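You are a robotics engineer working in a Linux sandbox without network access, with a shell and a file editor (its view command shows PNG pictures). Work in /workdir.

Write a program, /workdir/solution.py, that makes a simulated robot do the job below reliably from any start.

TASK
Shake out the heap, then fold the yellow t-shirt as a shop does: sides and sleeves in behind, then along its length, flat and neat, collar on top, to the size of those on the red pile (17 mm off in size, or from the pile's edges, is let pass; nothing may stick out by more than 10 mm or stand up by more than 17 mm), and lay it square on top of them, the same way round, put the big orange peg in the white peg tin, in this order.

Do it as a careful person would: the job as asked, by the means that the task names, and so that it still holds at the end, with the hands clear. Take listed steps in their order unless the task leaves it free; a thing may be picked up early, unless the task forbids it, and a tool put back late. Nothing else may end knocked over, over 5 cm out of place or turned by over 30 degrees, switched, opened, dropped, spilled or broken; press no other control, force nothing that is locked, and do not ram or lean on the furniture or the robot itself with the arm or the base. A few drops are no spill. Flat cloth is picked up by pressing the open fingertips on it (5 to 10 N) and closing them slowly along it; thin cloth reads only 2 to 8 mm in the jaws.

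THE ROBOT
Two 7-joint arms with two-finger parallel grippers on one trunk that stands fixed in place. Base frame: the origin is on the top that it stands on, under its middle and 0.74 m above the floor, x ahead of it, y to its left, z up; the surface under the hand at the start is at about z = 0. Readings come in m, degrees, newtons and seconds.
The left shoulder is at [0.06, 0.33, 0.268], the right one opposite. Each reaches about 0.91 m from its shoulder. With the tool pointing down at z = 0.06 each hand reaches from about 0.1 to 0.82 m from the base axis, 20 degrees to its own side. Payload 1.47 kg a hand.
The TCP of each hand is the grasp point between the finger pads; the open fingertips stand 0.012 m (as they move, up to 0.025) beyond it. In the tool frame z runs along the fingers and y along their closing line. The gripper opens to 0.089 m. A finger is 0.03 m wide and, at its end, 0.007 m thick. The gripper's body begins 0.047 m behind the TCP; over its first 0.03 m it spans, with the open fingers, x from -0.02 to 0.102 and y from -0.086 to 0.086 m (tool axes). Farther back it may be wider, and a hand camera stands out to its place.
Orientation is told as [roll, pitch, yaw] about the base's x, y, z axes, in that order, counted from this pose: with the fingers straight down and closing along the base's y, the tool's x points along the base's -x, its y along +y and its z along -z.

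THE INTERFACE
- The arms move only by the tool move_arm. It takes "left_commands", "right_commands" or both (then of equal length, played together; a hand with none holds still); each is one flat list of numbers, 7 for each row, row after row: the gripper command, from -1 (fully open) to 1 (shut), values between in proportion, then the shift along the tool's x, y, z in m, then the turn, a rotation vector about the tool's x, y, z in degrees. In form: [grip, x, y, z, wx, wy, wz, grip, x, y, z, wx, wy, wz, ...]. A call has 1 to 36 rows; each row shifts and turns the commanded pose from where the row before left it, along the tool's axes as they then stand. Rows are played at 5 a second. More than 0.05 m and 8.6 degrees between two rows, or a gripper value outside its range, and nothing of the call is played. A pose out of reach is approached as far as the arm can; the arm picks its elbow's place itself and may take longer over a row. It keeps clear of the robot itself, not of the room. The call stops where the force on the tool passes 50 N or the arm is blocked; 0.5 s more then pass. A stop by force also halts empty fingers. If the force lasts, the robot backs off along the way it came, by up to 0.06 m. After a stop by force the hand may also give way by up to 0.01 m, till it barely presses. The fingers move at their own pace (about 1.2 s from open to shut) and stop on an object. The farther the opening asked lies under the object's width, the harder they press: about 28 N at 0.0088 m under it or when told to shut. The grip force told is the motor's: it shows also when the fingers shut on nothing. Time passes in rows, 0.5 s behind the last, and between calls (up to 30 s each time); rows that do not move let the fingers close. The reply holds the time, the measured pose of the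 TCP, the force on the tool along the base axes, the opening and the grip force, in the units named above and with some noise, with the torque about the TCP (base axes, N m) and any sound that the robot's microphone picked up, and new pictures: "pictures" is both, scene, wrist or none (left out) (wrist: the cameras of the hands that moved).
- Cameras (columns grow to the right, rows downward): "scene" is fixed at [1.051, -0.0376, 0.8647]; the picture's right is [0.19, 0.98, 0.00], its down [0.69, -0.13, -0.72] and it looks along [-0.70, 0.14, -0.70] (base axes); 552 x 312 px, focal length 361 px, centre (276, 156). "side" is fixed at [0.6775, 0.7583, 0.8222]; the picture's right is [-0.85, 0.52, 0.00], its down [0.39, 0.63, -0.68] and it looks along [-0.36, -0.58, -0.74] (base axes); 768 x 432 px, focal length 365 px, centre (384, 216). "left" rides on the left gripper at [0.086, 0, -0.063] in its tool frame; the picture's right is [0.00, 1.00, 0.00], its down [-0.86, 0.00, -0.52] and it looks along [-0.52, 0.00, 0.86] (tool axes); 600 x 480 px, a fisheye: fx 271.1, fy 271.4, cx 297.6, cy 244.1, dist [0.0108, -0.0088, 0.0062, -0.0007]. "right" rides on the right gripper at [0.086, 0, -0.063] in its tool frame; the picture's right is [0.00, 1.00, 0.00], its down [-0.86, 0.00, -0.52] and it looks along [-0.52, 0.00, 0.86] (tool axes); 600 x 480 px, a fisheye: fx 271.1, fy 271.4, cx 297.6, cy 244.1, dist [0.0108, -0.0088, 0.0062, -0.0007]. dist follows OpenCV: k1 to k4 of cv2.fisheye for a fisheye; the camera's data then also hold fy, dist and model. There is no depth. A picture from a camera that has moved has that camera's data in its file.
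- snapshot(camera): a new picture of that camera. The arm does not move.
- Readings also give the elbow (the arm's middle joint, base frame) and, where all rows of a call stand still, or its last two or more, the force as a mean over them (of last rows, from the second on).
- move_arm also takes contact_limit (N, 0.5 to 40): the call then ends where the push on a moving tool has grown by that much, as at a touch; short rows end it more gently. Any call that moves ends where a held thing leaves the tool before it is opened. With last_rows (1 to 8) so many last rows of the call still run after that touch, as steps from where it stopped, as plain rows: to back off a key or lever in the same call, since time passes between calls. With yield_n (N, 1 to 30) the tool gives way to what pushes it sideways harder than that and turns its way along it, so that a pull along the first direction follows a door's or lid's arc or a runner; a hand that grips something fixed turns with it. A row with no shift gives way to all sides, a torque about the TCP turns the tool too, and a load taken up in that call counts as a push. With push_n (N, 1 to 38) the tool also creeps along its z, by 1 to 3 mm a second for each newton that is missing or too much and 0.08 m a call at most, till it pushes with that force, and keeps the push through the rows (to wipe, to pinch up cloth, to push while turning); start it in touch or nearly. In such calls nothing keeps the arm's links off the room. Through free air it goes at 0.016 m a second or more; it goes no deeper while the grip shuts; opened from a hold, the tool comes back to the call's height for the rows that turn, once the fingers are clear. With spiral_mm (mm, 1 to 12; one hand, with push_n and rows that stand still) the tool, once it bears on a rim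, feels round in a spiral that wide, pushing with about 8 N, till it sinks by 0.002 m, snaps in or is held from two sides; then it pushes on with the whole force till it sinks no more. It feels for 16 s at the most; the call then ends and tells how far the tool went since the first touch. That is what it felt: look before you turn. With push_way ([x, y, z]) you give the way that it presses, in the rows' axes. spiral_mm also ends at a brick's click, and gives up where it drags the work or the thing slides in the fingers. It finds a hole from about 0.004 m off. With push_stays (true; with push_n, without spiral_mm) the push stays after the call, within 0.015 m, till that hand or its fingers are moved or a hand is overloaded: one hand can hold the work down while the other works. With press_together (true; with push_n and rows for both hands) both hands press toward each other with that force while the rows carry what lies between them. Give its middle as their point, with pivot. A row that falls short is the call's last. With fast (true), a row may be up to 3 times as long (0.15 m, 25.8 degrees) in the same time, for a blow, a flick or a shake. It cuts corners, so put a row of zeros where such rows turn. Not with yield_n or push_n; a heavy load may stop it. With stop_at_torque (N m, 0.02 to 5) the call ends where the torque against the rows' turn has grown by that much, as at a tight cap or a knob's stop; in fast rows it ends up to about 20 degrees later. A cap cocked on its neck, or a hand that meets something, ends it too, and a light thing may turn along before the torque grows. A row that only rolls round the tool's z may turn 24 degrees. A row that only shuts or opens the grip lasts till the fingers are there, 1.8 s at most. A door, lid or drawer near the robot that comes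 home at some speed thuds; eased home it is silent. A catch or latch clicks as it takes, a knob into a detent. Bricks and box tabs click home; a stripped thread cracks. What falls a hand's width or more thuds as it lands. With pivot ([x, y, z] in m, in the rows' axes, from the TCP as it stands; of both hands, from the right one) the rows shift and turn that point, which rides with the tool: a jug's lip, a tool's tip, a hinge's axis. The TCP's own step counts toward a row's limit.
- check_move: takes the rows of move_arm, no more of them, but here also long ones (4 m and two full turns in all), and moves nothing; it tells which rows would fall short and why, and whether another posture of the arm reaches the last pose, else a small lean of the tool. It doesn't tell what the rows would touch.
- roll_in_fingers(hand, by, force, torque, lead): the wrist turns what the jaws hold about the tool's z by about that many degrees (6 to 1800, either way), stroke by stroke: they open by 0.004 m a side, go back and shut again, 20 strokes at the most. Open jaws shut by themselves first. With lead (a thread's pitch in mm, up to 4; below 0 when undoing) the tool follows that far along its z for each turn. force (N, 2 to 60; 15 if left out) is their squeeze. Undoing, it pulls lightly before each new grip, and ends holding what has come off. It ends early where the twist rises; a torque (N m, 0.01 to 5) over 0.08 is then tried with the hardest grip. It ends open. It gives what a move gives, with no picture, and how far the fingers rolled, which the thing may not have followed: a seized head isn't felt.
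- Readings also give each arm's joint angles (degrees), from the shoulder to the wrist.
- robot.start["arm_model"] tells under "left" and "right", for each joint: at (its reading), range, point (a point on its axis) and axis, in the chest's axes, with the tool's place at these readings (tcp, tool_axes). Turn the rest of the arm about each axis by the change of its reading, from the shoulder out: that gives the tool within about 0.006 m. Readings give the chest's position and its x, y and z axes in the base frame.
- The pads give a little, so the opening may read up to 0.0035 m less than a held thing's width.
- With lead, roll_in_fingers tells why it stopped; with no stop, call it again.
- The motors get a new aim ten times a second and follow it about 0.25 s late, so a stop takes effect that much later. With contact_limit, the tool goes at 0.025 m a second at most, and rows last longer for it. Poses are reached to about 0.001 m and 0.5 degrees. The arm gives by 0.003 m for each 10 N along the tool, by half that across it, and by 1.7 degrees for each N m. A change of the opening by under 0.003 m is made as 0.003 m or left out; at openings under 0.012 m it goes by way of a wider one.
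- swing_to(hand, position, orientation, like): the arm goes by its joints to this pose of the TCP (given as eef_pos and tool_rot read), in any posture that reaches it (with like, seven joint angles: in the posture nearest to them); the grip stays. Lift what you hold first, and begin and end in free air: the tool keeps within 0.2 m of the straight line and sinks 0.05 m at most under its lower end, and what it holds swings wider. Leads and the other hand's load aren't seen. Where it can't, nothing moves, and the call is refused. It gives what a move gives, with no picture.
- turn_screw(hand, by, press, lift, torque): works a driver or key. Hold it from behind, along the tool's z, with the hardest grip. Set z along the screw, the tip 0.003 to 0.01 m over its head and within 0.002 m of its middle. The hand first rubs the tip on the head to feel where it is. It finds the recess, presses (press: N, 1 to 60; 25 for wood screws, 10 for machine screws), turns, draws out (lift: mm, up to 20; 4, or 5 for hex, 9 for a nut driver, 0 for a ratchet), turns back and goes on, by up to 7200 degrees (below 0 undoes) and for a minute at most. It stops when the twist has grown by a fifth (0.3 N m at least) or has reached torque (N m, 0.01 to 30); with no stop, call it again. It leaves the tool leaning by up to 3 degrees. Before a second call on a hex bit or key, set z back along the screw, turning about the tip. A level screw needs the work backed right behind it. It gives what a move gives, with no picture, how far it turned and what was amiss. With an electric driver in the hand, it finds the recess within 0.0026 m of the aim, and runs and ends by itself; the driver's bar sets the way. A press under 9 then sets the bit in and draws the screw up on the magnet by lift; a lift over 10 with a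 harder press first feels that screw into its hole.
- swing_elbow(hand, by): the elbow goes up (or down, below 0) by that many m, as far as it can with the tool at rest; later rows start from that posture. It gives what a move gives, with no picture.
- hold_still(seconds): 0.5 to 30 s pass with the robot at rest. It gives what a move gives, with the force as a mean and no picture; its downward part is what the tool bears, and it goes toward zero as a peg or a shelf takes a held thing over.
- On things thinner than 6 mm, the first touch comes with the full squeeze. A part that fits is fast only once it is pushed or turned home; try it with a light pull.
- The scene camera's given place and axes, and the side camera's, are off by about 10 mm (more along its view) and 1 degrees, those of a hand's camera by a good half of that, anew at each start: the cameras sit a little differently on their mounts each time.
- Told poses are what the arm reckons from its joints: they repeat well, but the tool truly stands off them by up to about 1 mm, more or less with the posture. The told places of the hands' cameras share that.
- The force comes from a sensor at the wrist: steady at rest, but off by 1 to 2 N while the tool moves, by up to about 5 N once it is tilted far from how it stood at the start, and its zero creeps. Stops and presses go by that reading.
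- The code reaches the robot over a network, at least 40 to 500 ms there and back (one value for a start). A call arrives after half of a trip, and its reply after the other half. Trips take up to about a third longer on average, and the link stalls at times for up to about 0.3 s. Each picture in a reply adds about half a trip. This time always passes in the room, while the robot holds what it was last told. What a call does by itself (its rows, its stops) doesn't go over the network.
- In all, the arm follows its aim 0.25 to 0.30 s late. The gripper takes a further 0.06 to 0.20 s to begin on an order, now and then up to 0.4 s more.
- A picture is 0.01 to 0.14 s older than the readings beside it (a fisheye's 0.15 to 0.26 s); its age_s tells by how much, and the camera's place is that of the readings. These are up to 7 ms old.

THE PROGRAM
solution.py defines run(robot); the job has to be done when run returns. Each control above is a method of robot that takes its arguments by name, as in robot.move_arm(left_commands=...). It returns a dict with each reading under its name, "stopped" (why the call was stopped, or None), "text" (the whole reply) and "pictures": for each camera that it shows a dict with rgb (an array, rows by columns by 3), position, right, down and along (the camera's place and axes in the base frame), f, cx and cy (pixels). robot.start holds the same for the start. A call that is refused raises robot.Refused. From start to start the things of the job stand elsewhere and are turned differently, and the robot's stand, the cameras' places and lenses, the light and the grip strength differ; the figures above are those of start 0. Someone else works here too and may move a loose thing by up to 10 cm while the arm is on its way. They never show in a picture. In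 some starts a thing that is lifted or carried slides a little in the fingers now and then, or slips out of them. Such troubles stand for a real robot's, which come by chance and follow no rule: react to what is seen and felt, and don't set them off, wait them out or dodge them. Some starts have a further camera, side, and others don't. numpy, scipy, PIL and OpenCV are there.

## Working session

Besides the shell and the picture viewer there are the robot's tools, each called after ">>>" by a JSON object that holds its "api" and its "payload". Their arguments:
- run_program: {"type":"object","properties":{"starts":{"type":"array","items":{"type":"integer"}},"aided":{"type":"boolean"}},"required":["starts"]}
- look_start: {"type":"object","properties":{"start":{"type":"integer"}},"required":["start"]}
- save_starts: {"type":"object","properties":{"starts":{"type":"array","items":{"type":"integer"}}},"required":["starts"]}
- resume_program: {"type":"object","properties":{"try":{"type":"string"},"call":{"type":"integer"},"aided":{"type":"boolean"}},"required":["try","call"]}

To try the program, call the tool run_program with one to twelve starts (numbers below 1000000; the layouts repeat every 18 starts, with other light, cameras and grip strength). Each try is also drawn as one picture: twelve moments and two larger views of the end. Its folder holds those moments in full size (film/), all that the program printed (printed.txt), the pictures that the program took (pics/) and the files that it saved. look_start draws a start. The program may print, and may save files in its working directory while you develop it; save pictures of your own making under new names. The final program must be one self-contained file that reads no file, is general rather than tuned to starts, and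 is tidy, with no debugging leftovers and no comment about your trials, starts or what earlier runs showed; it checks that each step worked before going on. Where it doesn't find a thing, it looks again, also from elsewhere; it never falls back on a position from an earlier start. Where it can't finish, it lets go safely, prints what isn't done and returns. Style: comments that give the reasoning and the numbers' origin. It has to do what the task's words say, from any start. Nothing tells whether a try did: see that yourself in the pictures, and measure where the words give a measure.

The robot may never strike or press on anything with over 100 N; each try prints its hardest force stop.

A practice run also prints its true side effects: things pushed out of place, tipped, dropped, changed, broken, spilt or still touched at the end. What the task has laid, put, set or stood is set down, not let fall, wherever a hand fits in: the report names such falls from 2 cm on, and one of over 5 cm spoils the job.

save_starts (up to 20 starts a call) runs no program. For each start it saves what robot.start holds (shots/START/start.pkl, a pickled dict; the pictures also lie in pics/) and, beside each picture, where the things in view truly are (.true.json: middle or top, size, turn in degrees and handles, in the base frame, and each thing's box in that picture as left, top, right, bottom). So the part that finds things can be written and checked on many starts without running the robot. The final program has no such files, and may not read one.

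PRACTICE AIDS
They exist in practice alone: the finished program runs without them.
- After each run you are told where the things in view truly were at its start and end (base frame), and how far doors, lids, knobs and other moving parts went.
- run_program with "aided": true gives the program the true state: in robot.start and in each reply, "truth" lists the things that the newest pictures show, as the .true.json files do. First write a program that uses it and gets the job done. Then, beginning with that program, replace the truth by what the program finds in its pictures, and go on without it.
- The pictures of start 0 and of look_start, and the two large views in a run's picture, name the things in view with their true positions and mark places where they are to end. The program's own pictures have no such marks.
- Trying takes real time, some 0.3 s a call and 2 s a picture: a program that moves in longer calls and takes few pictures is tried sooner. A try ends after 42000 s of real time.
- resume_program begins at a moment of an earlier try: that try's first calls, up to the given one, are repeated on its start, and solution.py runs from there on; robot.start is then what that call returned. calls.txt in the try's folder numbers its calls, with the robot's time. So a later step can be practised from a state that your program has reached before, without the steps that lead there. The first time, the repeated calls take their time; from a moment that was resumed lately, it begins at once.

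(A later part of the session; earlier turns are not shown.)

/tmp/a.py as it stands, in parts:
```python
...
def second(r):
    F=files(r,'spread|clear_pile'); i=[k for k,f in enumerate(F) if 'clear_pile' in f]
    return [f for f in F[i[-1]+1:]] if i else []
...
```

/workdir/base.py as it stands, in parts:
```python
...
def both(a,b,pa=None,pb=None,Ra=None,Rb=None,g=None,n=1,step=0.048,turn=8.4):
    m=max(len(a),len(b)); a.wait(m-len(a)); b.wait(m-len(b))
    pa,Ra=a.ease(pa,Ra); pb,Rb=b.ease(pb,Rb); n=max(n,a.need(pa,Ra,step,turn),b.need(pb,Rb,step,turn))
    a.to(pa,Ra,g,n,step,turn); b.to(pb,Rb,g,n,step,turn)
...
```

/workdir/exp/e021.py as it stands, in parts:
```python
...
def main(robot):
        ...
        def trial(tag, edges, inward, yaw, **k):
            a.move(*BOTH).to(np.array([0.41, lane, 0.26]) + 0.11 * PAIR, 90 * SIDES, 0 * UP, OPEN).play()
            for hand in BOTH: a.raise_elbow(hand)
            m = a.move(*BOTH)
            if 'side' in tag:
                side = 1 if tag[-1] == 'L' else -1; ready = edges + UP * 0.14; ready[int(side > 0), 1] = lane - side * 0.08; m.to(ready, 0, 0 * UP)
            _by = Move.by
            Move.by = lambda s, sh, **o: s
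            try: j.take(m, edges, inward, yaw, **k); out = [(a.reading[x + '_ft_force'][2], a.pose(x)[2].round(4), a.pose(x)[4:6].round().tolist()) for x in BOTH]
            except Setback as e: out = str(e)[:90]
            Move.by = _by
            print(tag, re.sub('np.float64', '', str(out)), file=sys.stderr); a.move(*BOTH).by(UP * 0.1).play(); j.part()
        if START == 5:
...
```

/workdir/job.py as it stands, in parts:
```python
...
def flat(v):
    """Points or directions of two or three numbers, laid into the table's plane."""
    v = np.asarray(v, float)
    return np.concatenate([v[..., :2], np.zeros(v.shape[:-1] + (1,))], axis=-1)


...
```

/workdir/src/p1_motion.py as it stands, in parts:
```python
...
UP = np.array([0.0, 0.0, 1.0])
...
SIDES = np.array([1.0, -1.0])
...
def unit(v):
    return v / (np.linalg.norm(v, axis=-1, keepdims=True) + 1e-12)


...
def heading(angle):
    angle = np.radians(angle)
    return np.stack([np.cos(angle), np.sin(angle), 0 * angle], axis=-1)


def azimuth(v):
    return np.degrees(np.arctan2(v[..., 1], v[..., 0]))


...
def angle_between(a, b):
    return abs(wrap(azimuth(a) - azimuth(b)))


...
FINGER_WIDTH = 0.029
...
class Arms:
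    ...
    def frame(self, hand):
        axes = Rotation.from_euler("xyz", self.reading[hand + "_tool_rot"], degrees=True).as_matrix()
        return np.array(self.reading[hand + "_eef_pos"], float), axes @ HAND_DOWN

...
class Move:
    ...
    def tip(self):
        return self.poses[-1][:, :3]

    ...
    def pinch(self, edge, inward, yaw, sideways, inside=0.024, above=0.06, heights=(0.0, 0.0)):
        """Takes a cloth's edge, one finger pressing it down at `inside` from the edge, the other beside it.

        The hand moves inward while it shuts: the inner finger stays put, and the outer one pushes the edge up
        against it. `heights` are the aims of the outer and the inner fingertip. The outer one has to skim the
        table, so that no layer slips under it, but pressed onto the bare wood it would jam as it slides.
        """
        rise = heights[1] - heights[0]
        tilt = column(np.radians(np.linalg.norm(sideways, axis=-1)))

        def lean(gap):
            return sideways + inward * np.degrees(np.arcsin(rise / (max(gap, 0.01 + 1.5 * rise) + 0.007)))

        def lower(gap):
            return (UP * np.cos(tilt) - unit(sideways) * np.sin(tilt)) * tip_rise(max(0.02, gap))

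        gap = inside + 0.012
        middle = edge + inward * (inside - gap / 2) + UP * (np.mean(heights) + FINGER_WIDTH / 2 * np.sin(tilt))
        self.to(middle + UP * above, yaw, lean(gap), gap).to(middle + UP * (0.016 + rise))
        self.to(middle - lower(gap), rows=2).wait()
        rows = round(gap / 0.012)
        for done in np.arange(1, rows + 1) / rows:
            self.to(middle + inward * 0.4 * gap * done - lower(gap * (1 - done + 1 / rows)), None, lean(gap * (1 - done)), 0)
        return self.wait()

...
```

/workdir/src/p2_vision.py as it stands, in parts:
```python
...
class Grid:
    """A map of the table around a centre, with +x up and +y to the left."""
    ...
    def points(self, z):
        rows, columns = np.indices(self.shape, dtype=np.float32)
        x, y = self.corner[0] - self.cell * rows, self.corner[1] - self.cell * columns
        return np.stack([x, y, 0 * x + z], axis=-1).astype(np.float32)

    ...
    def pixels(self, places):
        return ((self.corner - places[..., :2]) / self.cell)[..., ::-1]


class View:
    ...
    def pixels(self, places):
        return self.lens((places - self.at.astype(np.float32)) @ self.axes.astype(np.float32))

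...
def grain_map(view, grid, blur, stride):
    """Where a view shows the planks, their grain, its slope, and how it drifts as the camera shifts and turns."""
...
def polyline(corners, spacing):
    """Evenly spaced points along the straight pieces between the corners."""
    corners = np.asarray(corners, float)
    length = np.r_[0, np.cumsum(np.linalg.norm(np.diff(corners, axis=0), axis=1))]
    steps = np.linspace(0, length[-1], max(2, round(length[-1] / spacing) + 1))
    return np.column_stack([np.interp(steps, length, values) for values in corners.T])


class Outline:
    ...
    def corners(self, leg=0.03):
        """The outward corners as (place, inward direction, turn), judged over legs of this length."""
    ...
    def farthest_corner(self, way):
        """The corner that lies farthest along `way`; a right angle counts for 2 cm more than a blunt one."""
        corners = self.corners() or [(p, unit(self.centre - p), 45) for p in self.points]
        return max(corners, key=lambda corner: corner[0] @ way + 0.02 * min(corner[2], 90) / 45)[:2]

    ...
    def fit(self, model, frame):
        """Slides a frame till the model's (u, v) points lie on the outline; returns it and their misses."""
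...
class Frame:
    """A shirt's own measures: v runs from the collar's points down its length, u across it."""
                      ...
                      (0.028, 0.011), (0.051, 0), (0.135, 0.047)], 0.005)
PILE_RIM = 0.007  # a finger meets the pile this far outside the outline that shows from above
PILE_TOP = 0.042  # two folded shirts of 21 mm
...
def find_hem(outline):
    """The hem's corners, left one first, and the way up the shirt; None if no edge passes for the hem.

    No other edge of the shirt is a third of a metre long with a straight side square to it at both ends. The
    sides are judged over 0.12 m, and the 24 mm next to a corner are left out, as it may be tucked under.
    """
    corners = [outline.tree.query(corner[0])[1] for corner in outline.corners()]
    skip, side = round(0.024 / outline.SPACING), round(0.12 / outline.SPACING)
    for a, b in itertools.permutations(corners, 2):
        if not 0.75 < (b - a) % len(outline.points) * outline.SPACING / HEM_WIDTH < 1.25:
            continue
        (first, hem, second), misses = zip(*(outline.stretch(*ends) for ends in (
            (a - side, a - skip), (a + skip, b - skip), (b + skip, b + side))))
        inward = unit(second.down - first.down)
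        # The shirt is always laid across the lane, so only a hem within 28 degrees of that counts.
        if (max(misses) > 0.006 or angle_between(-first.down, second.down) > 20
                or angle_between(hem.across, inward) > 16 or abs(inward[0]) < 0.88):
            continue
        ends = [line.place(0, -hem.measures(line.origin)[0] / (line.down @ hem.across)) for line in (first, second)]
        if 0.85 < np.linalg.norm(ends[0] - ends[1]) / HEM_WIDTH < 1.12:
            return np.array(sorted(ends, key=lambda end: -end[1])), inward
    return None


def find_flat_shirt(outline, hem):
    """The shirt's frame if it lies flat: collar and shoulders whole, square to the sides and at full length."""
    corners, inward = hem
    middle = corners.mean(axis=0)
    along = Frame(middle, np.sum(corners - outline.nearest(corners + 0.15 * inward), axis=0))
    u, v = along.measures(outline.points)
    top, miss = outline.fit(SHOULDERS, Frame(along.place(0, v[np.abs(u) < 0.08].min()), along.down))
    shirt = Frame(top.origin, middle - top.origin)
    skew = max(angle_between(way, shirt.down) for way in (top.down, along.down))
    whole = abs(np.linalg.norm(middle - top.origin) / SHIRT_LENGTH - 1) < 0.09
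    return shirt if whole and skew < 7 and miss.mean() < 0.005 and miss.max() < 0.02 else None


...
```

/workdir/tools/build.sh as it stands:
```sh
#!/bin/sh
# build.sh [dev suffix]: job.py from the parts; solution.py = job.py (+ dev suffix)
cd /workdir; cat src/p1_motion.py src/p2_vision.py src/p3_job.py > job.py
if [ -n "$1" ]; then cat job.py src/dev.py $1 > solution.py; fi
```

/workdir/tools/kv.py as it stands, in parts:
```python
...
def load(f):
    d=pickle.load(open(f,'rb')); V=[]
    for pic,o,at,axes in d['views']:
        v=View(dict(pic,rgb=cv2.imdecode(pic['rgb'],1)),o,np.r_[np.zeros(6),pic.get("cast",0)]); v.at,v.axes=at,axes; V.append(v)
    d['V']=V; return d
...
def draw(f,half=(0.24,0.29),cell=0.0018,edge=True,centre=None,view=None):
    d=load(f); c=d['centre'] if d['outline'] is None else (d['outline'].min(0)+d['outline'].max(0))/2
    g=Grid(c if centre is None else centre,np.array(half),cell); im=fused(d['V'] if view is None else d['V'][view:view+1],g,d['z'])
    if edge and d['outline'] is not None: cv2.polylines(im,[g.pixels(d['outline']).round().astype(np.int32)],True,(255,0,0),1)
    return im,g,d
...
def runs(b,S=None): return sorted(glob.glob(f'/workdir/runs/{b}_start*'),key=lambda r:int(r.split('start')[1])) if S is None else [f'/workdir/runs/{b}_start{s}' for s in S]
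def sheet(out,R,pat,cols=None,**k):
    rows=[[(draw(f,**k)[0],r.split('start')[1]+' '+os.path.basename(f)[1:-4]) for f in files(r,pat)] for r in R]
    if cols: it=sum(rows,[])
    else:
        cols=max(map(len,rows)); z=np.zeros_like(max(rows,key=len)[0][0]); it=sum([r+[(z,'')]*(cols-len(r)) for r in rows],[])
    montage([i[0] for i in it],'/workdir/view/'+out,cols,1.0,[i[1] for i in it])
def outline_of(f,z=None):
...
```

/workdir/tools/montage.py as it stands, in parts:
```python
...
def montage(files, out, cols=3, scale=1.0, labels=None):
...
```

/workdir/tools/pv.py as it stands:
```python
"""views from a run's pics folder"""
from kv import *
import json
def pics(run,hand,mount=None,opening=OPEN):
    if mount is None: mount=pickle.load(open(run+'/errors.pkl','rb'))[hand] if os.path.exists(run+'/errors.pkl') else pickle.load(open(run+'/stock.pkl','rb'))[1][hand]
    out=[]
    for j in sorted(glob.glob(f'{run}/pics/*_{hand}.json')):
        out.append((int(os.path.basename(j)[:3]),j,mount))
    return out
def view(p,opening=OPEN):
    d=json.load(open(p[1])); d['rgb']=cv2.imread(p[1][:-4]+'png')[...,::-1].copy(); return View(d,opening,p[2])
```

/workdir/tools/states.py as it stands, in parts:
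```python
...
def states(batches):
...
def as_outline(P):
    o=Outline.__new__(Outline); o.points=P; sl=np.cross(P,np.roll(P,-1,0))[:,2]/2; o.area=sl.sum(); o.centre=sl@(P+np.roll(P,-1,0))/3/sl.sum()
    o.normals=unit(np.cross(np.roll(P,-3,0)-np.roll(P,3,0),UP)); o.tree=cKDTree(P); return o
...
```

```bash
cd /workdir/tools; cat > cal4.py <<'E'
from pv import *
from multiprocessing import Pool
def shifts(a,b,c):
    out=[]
    for dx in (-0.15,0.0,0.15):
      for dy in (-0.2,0.2):
        g=Grid(c+[dx,dy,0],0.07,0.001); M=[grain_map(v,g,1.5,1) for v in (a,b)]; both=M[0][0]&M[1][0]
        if both.mean()<0.3: continue
        A,B=[(m[1]*both).astype(np.float32) for m in M]; cc=cv2.matchTemplate(cv2.copyMakeBorder(A,12,12,12,12,0),B,cv2.TM_CCORR_NORMED)
        k=np.unravel_index(cc.argmax(),cc.shape)
        if cc.max()>0.3: out.append((dx,dy,k[0]-12,k[1]-12,cc.max()))
    return out
def one(r):
    L={p[0]:p for p in pics(r,'left')[6:]}; R={p[0]:p for p in pics(r,'right')[6:]}; o=[]
    for k in [k for k in L if k in R][:4]:
        a,b=view(L[k]),view(R[k])
        if abs(a.at[1]-b.at[1]-0.39)<0.03: o+=shifts(a,b,flat(a.at+b.at)/2)
    if o: o=np.array(o); print(os.path.basename(r),len(o),'dx',[np.median(o[o[:,0]==d,2]) if (o[:,0]==d).any() else None for d in (-.15,0,.15)],'dy',np.median(o[:,3]),'cc %.2f'%np.median(o[:,4]),flush=True)
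if __name__=='__main__':
    cv2.setNumThreads(1); Pool(2).map(one,[r for b in ('020','022','023') for r in runs(b) if os.path.exists(r+'/errors.pkl')],1)
E
python3 cal4.py | sed 's/np.float64//g' | sort
```

```text
020_start0 16 dx [(0.0), (-0.5), (-2.0)] dy 0.0 cc 0.76
020_start1 17 dx [(1.0), (1.0), (0.0)] dy 0.0 cc 0.73
020_start10 11 dx [(1.0), (0.0), (2.0)] dy 0.0 cc 0.49
020_start13 17 dx [(1.5), (1.0), (-1.0)] dy 0.0 cc 0.76
020_start16 16 dx [(2.0), (1.5), (0.5)] dy 2.0 cc 0.73
020_start17 17 dx [(0.0), (0.0), (-3.0)] dy 0.0 cc 0.54
020_start2 16 dx [(1.0), (0.0), (0.0)] dy 1.0 cc 0.65
020_start3 17 dx [(1.5), (0.5), (-1.0)] dy 0.0 cc 0.62
020_start4 17 dx [(-1.0), (-2.0), (0.0)] dy 0.0 cc 0.61
020_start5 18 dx [(0.0), (0.0), (0.0)] dy 0.5 cc 0.58
020_start7 16 dx [(-1.5), (0.0), (-2.0)] dy 0.0 cc 0.65
020_start9 13 dx [(0.0), (1.0), (3.0)] dy 0.0 cc 0.61
022_start0 18 dx [(0.0), (0.0), (-2.0)] dy 0.0 cc 0.73
022_start1 17 dx [(1.5), (1.0), (0.0)] dy 1.0 cc 0.74
022_start10 11 dx [(2.0), (0.5), (2.0)] dy 1.0 cc 0.49
022_start11 18 dx [(2.0), (1.0), (0.0)] dy 0.0 cc 0.77
022_start12 17 dx [(0.5), (0.5), (-1.0)] dy 0.0 cc 0.69
022_start13 17 dx [(1.5), (0.5), (-1.0)] dy 0.0 cc 0.79
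022_start14 17 dx [(0.5), (0.0), (0.0)] dy 1.0 cc 0.71
022_start15 15 dx [(2.0), (1.0), (0.5)] dy 0.0 cc 0.68
022_start17 15 dx [(-0.5), (0.0), (-4.0)] dy 0.0 cc 0.52
022_start3 17 dx [(0.5), (1.0), (1.0)] dy 1.0 cc 0.66
022_start6 14 dx [(1.0), (0.0), (0.5)] dy 1.0 cc 0.64
022_start8 16 dx [(2.0), (1.0), (0.0)] dy 1.0 cc 0.71
023_start108 17 dx [(-0.5), (0.0), (-2.0)] dy 0.0 cc 0.78
023_start110 17 dx [(0.5), (0.5), (0.0)] dy 0.0 cc 0.54
023_start112 16 dx [(0.0), (-1.0), (0.0)] dy 0.0 cc 0.58
023_start113 16 dx [(0.5), (0.0), (-1.5)] dy 1.0 cc 0.72
023_start114 15 dx [(0.5), (-0.5), (1.0)] dy 0.0 cc 0.69
023_start115 16 dx [(0.0), (-0.5), (-0.5)] dy 0.0 cc 0.47
023_start117 15 dx [(1.5), (0.0), (0.0)] dy 1.0 cc 0.60
023_start118 14 dx [(1.5), (0.0), (0.5)] dy 2.0 cc 0.72
023_start119 18 dx [(1.0), (1.0), (-0.5)] dy 0.5 cc 0.70
023_start121 18 dx [(1.0), (2.0), (2.0)] dy 0.0 cc 0.81
023_start124 14 dx [(-0.5), (-1.0), (0.0)] dy 1.5 cc 0.50
023_start125 16 dx [(-0.5), (0.0), (0.0)] dy 0.0 cc 0.53
```

```bash
cd /workdir; grep -n "cloth_or_planks" job.py; cd tools; python3 states.py; ls /workdir/view | tail -20
```

```text
414:def cloth_or_planks(hue, saturation, _):
732:    dyed = cv2.filter2D(agreement(views, grid, TIN_HEIGHT, cloth_or_planks), -1, disc / disc.sum())
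Counter({('023', 'lay_by_ends'): 77, ('023', 'shake'): 58, ('023', 'let_go'): 55, ('013', 'lay_by_hem'): 35, ('023', 'free_sl'): 26, ('013', 'lay_by_ends'): 24, ('022', 'free_sl'): 22, ('022', 'lay_by_ends'): 19, ('023', 'lay_by_hem'): 18, ('020', 'lay_by_ends'): 16, ('022', 'shake'): 15, ('013', None): 12, ('014', None): 12, ('014', 'lay_by_ends'): 12, ('017', None): 12, ('020', None): 12, ('020', 'shake'): 12, ('020', 'lay_by_hem'): 12, ('022', None): 12, ('023', None): 12, ('017', 'lay_by_ends'): 11, ('022', 'lay_by_hem'): 11, ('017', 'lay_by_hem'): 10, ('023', 'clear_pile'): 10, ('014', 'lay_by_hem'): 8, ('017', 'shake'): 7, ('017', 'let_go'): 3, ('020', 'let_go'): 1, ('022', 'let_go'): 1})
a.png
b.png
bleach.pkl
bleach_top.pkl
left.png
log0.txt
log1.txt
log16.txt
log3.txt
log7.txt
scene.png
side.png
```

```bash
cd /workdir/tools; cat > seq.py <<'E'
"""seq.py batch starts... : spread sequences with the action that led to each state and the truth"""
from states import *
def show(S,out='a.png',cols=9,mark=None,cell=0.0028):
    ims=[];lab=[]
    for s in S:
        im,g,d=draw(s['f'],half=(0.27,0.3),cell=cell,edge=False)
        for i,p in enumerate(s['own']):
            cv2.putText(im,str(i),tuple(int(x) for x in g.pixels(p)-[4,-4]),0,0.45,(255,0,0) if i<2 else (0,0,255),2)
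        cv2.circle(im,tuple(int(x) for x in g.pixels(s['neck'])),4,(255,0,255),-1)
        if mark: mark(im,g,d,s)
        ims.append(im); lab.append(s['name'][4:]+' '+str(s['act']).replace('lay_by_',''))
    montage(ims,'/workdir/view/'+out,cols,1.0,lab)
if __name__=='__main__':
    S=[s for s in states([sys.argv[1]]) if 'spread' in s['f'] and s['name'].split(':')[1].split()[0] in sys.argv[2:] and s['act']!='let_go']
    print(len(S)); show(S)
E
python3 seq.py 023 108 110 113 114 115
```

```text
78
```

View /workdir/view/a.png

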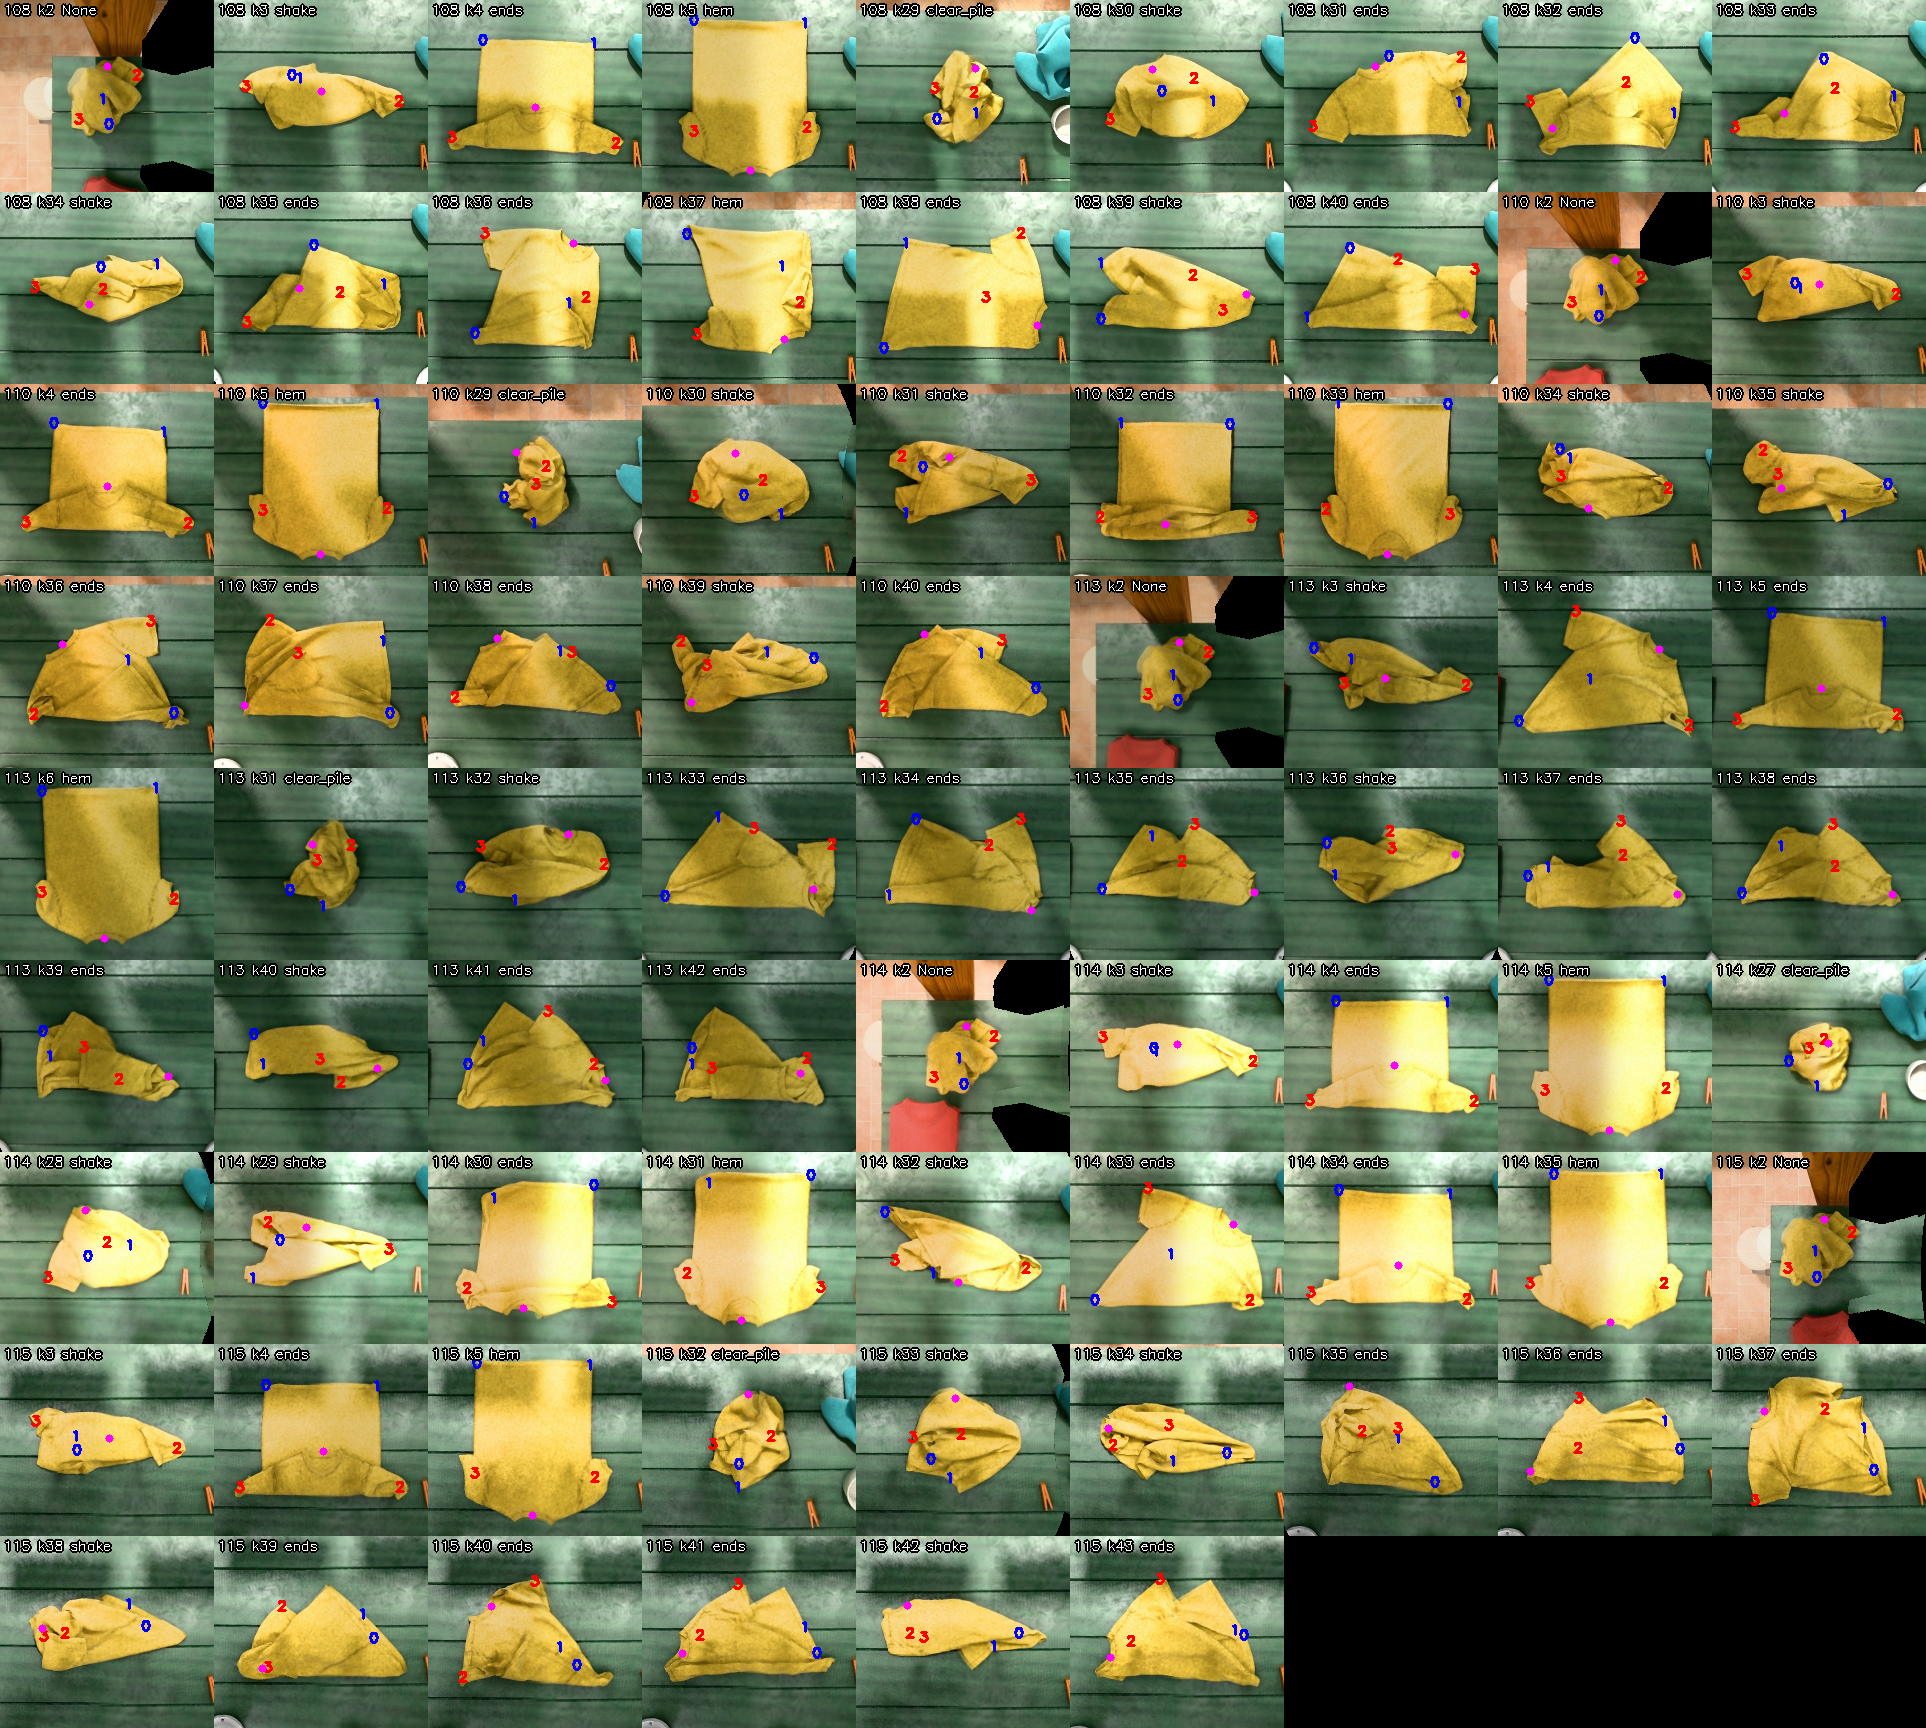

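```bash
cd /workdir; cp -r src old/src_024pre; python3 - <<'E'
s=open('src/p1_motion.py').read()
s=s.replace('''        gap = inside + 0.012
        middle = edge + inward * (inside - gap / 2) + UP * (np.mean(heights) + FINGER_WIDTH / 2 * np.sin(tilt))
''','''        # A finger that leans sideways touches with one corner, so that corner is aimed.
        corner = (unit(sideways) * np.cos(tilt) * np.minimum(1, tilt / 0.2) + UP * np.sin(tilt)) * FINGER_WIDTH / 2
        gap = inside + 0.012
        middle = edge + inward * (inside - gap / 2) + UP * np.mean(heights) + corner
''')
open('src/p1_motion.py','w').write(s)

s=open('src/p2_vision.py').read()
s=s.replace('''PILE_RIM =''','''# A sleeve with its tip at the origin: from the underarm round the cuff and along the shoulder to the collar.
SLEEVE = polyline([(0.107, 0.03), (0.10, 0), (0, 0), (-0.007, 0.07), (0.006, 0.222), (0.04, 0.26), (0.06, 0.31)], 0.008)
PILE_RIM =''')
s=s.replace('''        # The shirt is always laid across the lane, so only a hem within 28 degrees of that counts.
        if (max(misses) > 0.006 or angle_between(-first.down, second.down) > 20
                or angle_between(hem.across, inward) > 16 or abs(inward[0]) < 0.88):''','''        # A shirt laid by its sleeves trails away from the robot, so only a hem within 28 degrees of that counts.
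        if (max(misses) > 0.006 or angle_between(-first.down, second.down) > 20
                or angle_between(hem.across, inward) > 16 or inward[0] > -0.88):''')
s=s.replace('''def find_flat_shirt(''','''def likeliest_sleeve(outline):
    """Among the corners that trail behind the edge by which the shirt was laid, the one most like a sleeve's tip."""
    def misfit(corner):
        place, inward, _ = corner
        fits = [outline.fit(SLEEVE * (side, 1), Frame(place, heading(azimuth(inward) - 45 * side))) for side in SIDES]
        return min(np.minimum(miss, 0.015).mean() + (np.linalg.norm(frame.origin - place) > 0.025) for frame, miss in fits)

    trailing = [corner for corner in outline.corners() if corner[0][0] > outline.points[:, 0].min() + 0.08]
    return min(trailing, key=misfit)[:2] if trailing else outline.farthest_corner(heading(0))


def find_flat_shirt(''')
open('src/p2_vision.py','w').write(s)
E
sh tools/build.sh; cd tools; python3 - <<'E'
from seq import *
S=[s for s in states(['013','017','020','022','023']) if 'spread' in s['f'] and s['act'] in('lay_by_ends',)]
keep=[]
for s in S:
    d=pickle.load(open(s['f'],'rb'))
    if d['outline'] is None: continue
    o=as_outline(d['outline'])
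    if find_hem(o): continue
    s['o']=o; keep.append(s)
def mark(im,g,d,s):
    o=s['o']; a=likeliest_sleeve(o); b=max(o.corners(),key=lambda c:np.linalg.norm(c[0]-a[0]))
    cv2.circle(im,tuple(int(x) for x in g.pixels(a[0])),10,(255,255,255),2); cv2.circle(im,tuple(int(x) for x in g.pixels(b[0])),10,(0,0,0),2)
print(len(keep)); show(keep[-81:],mark=mark)
E
```

```text
97
```

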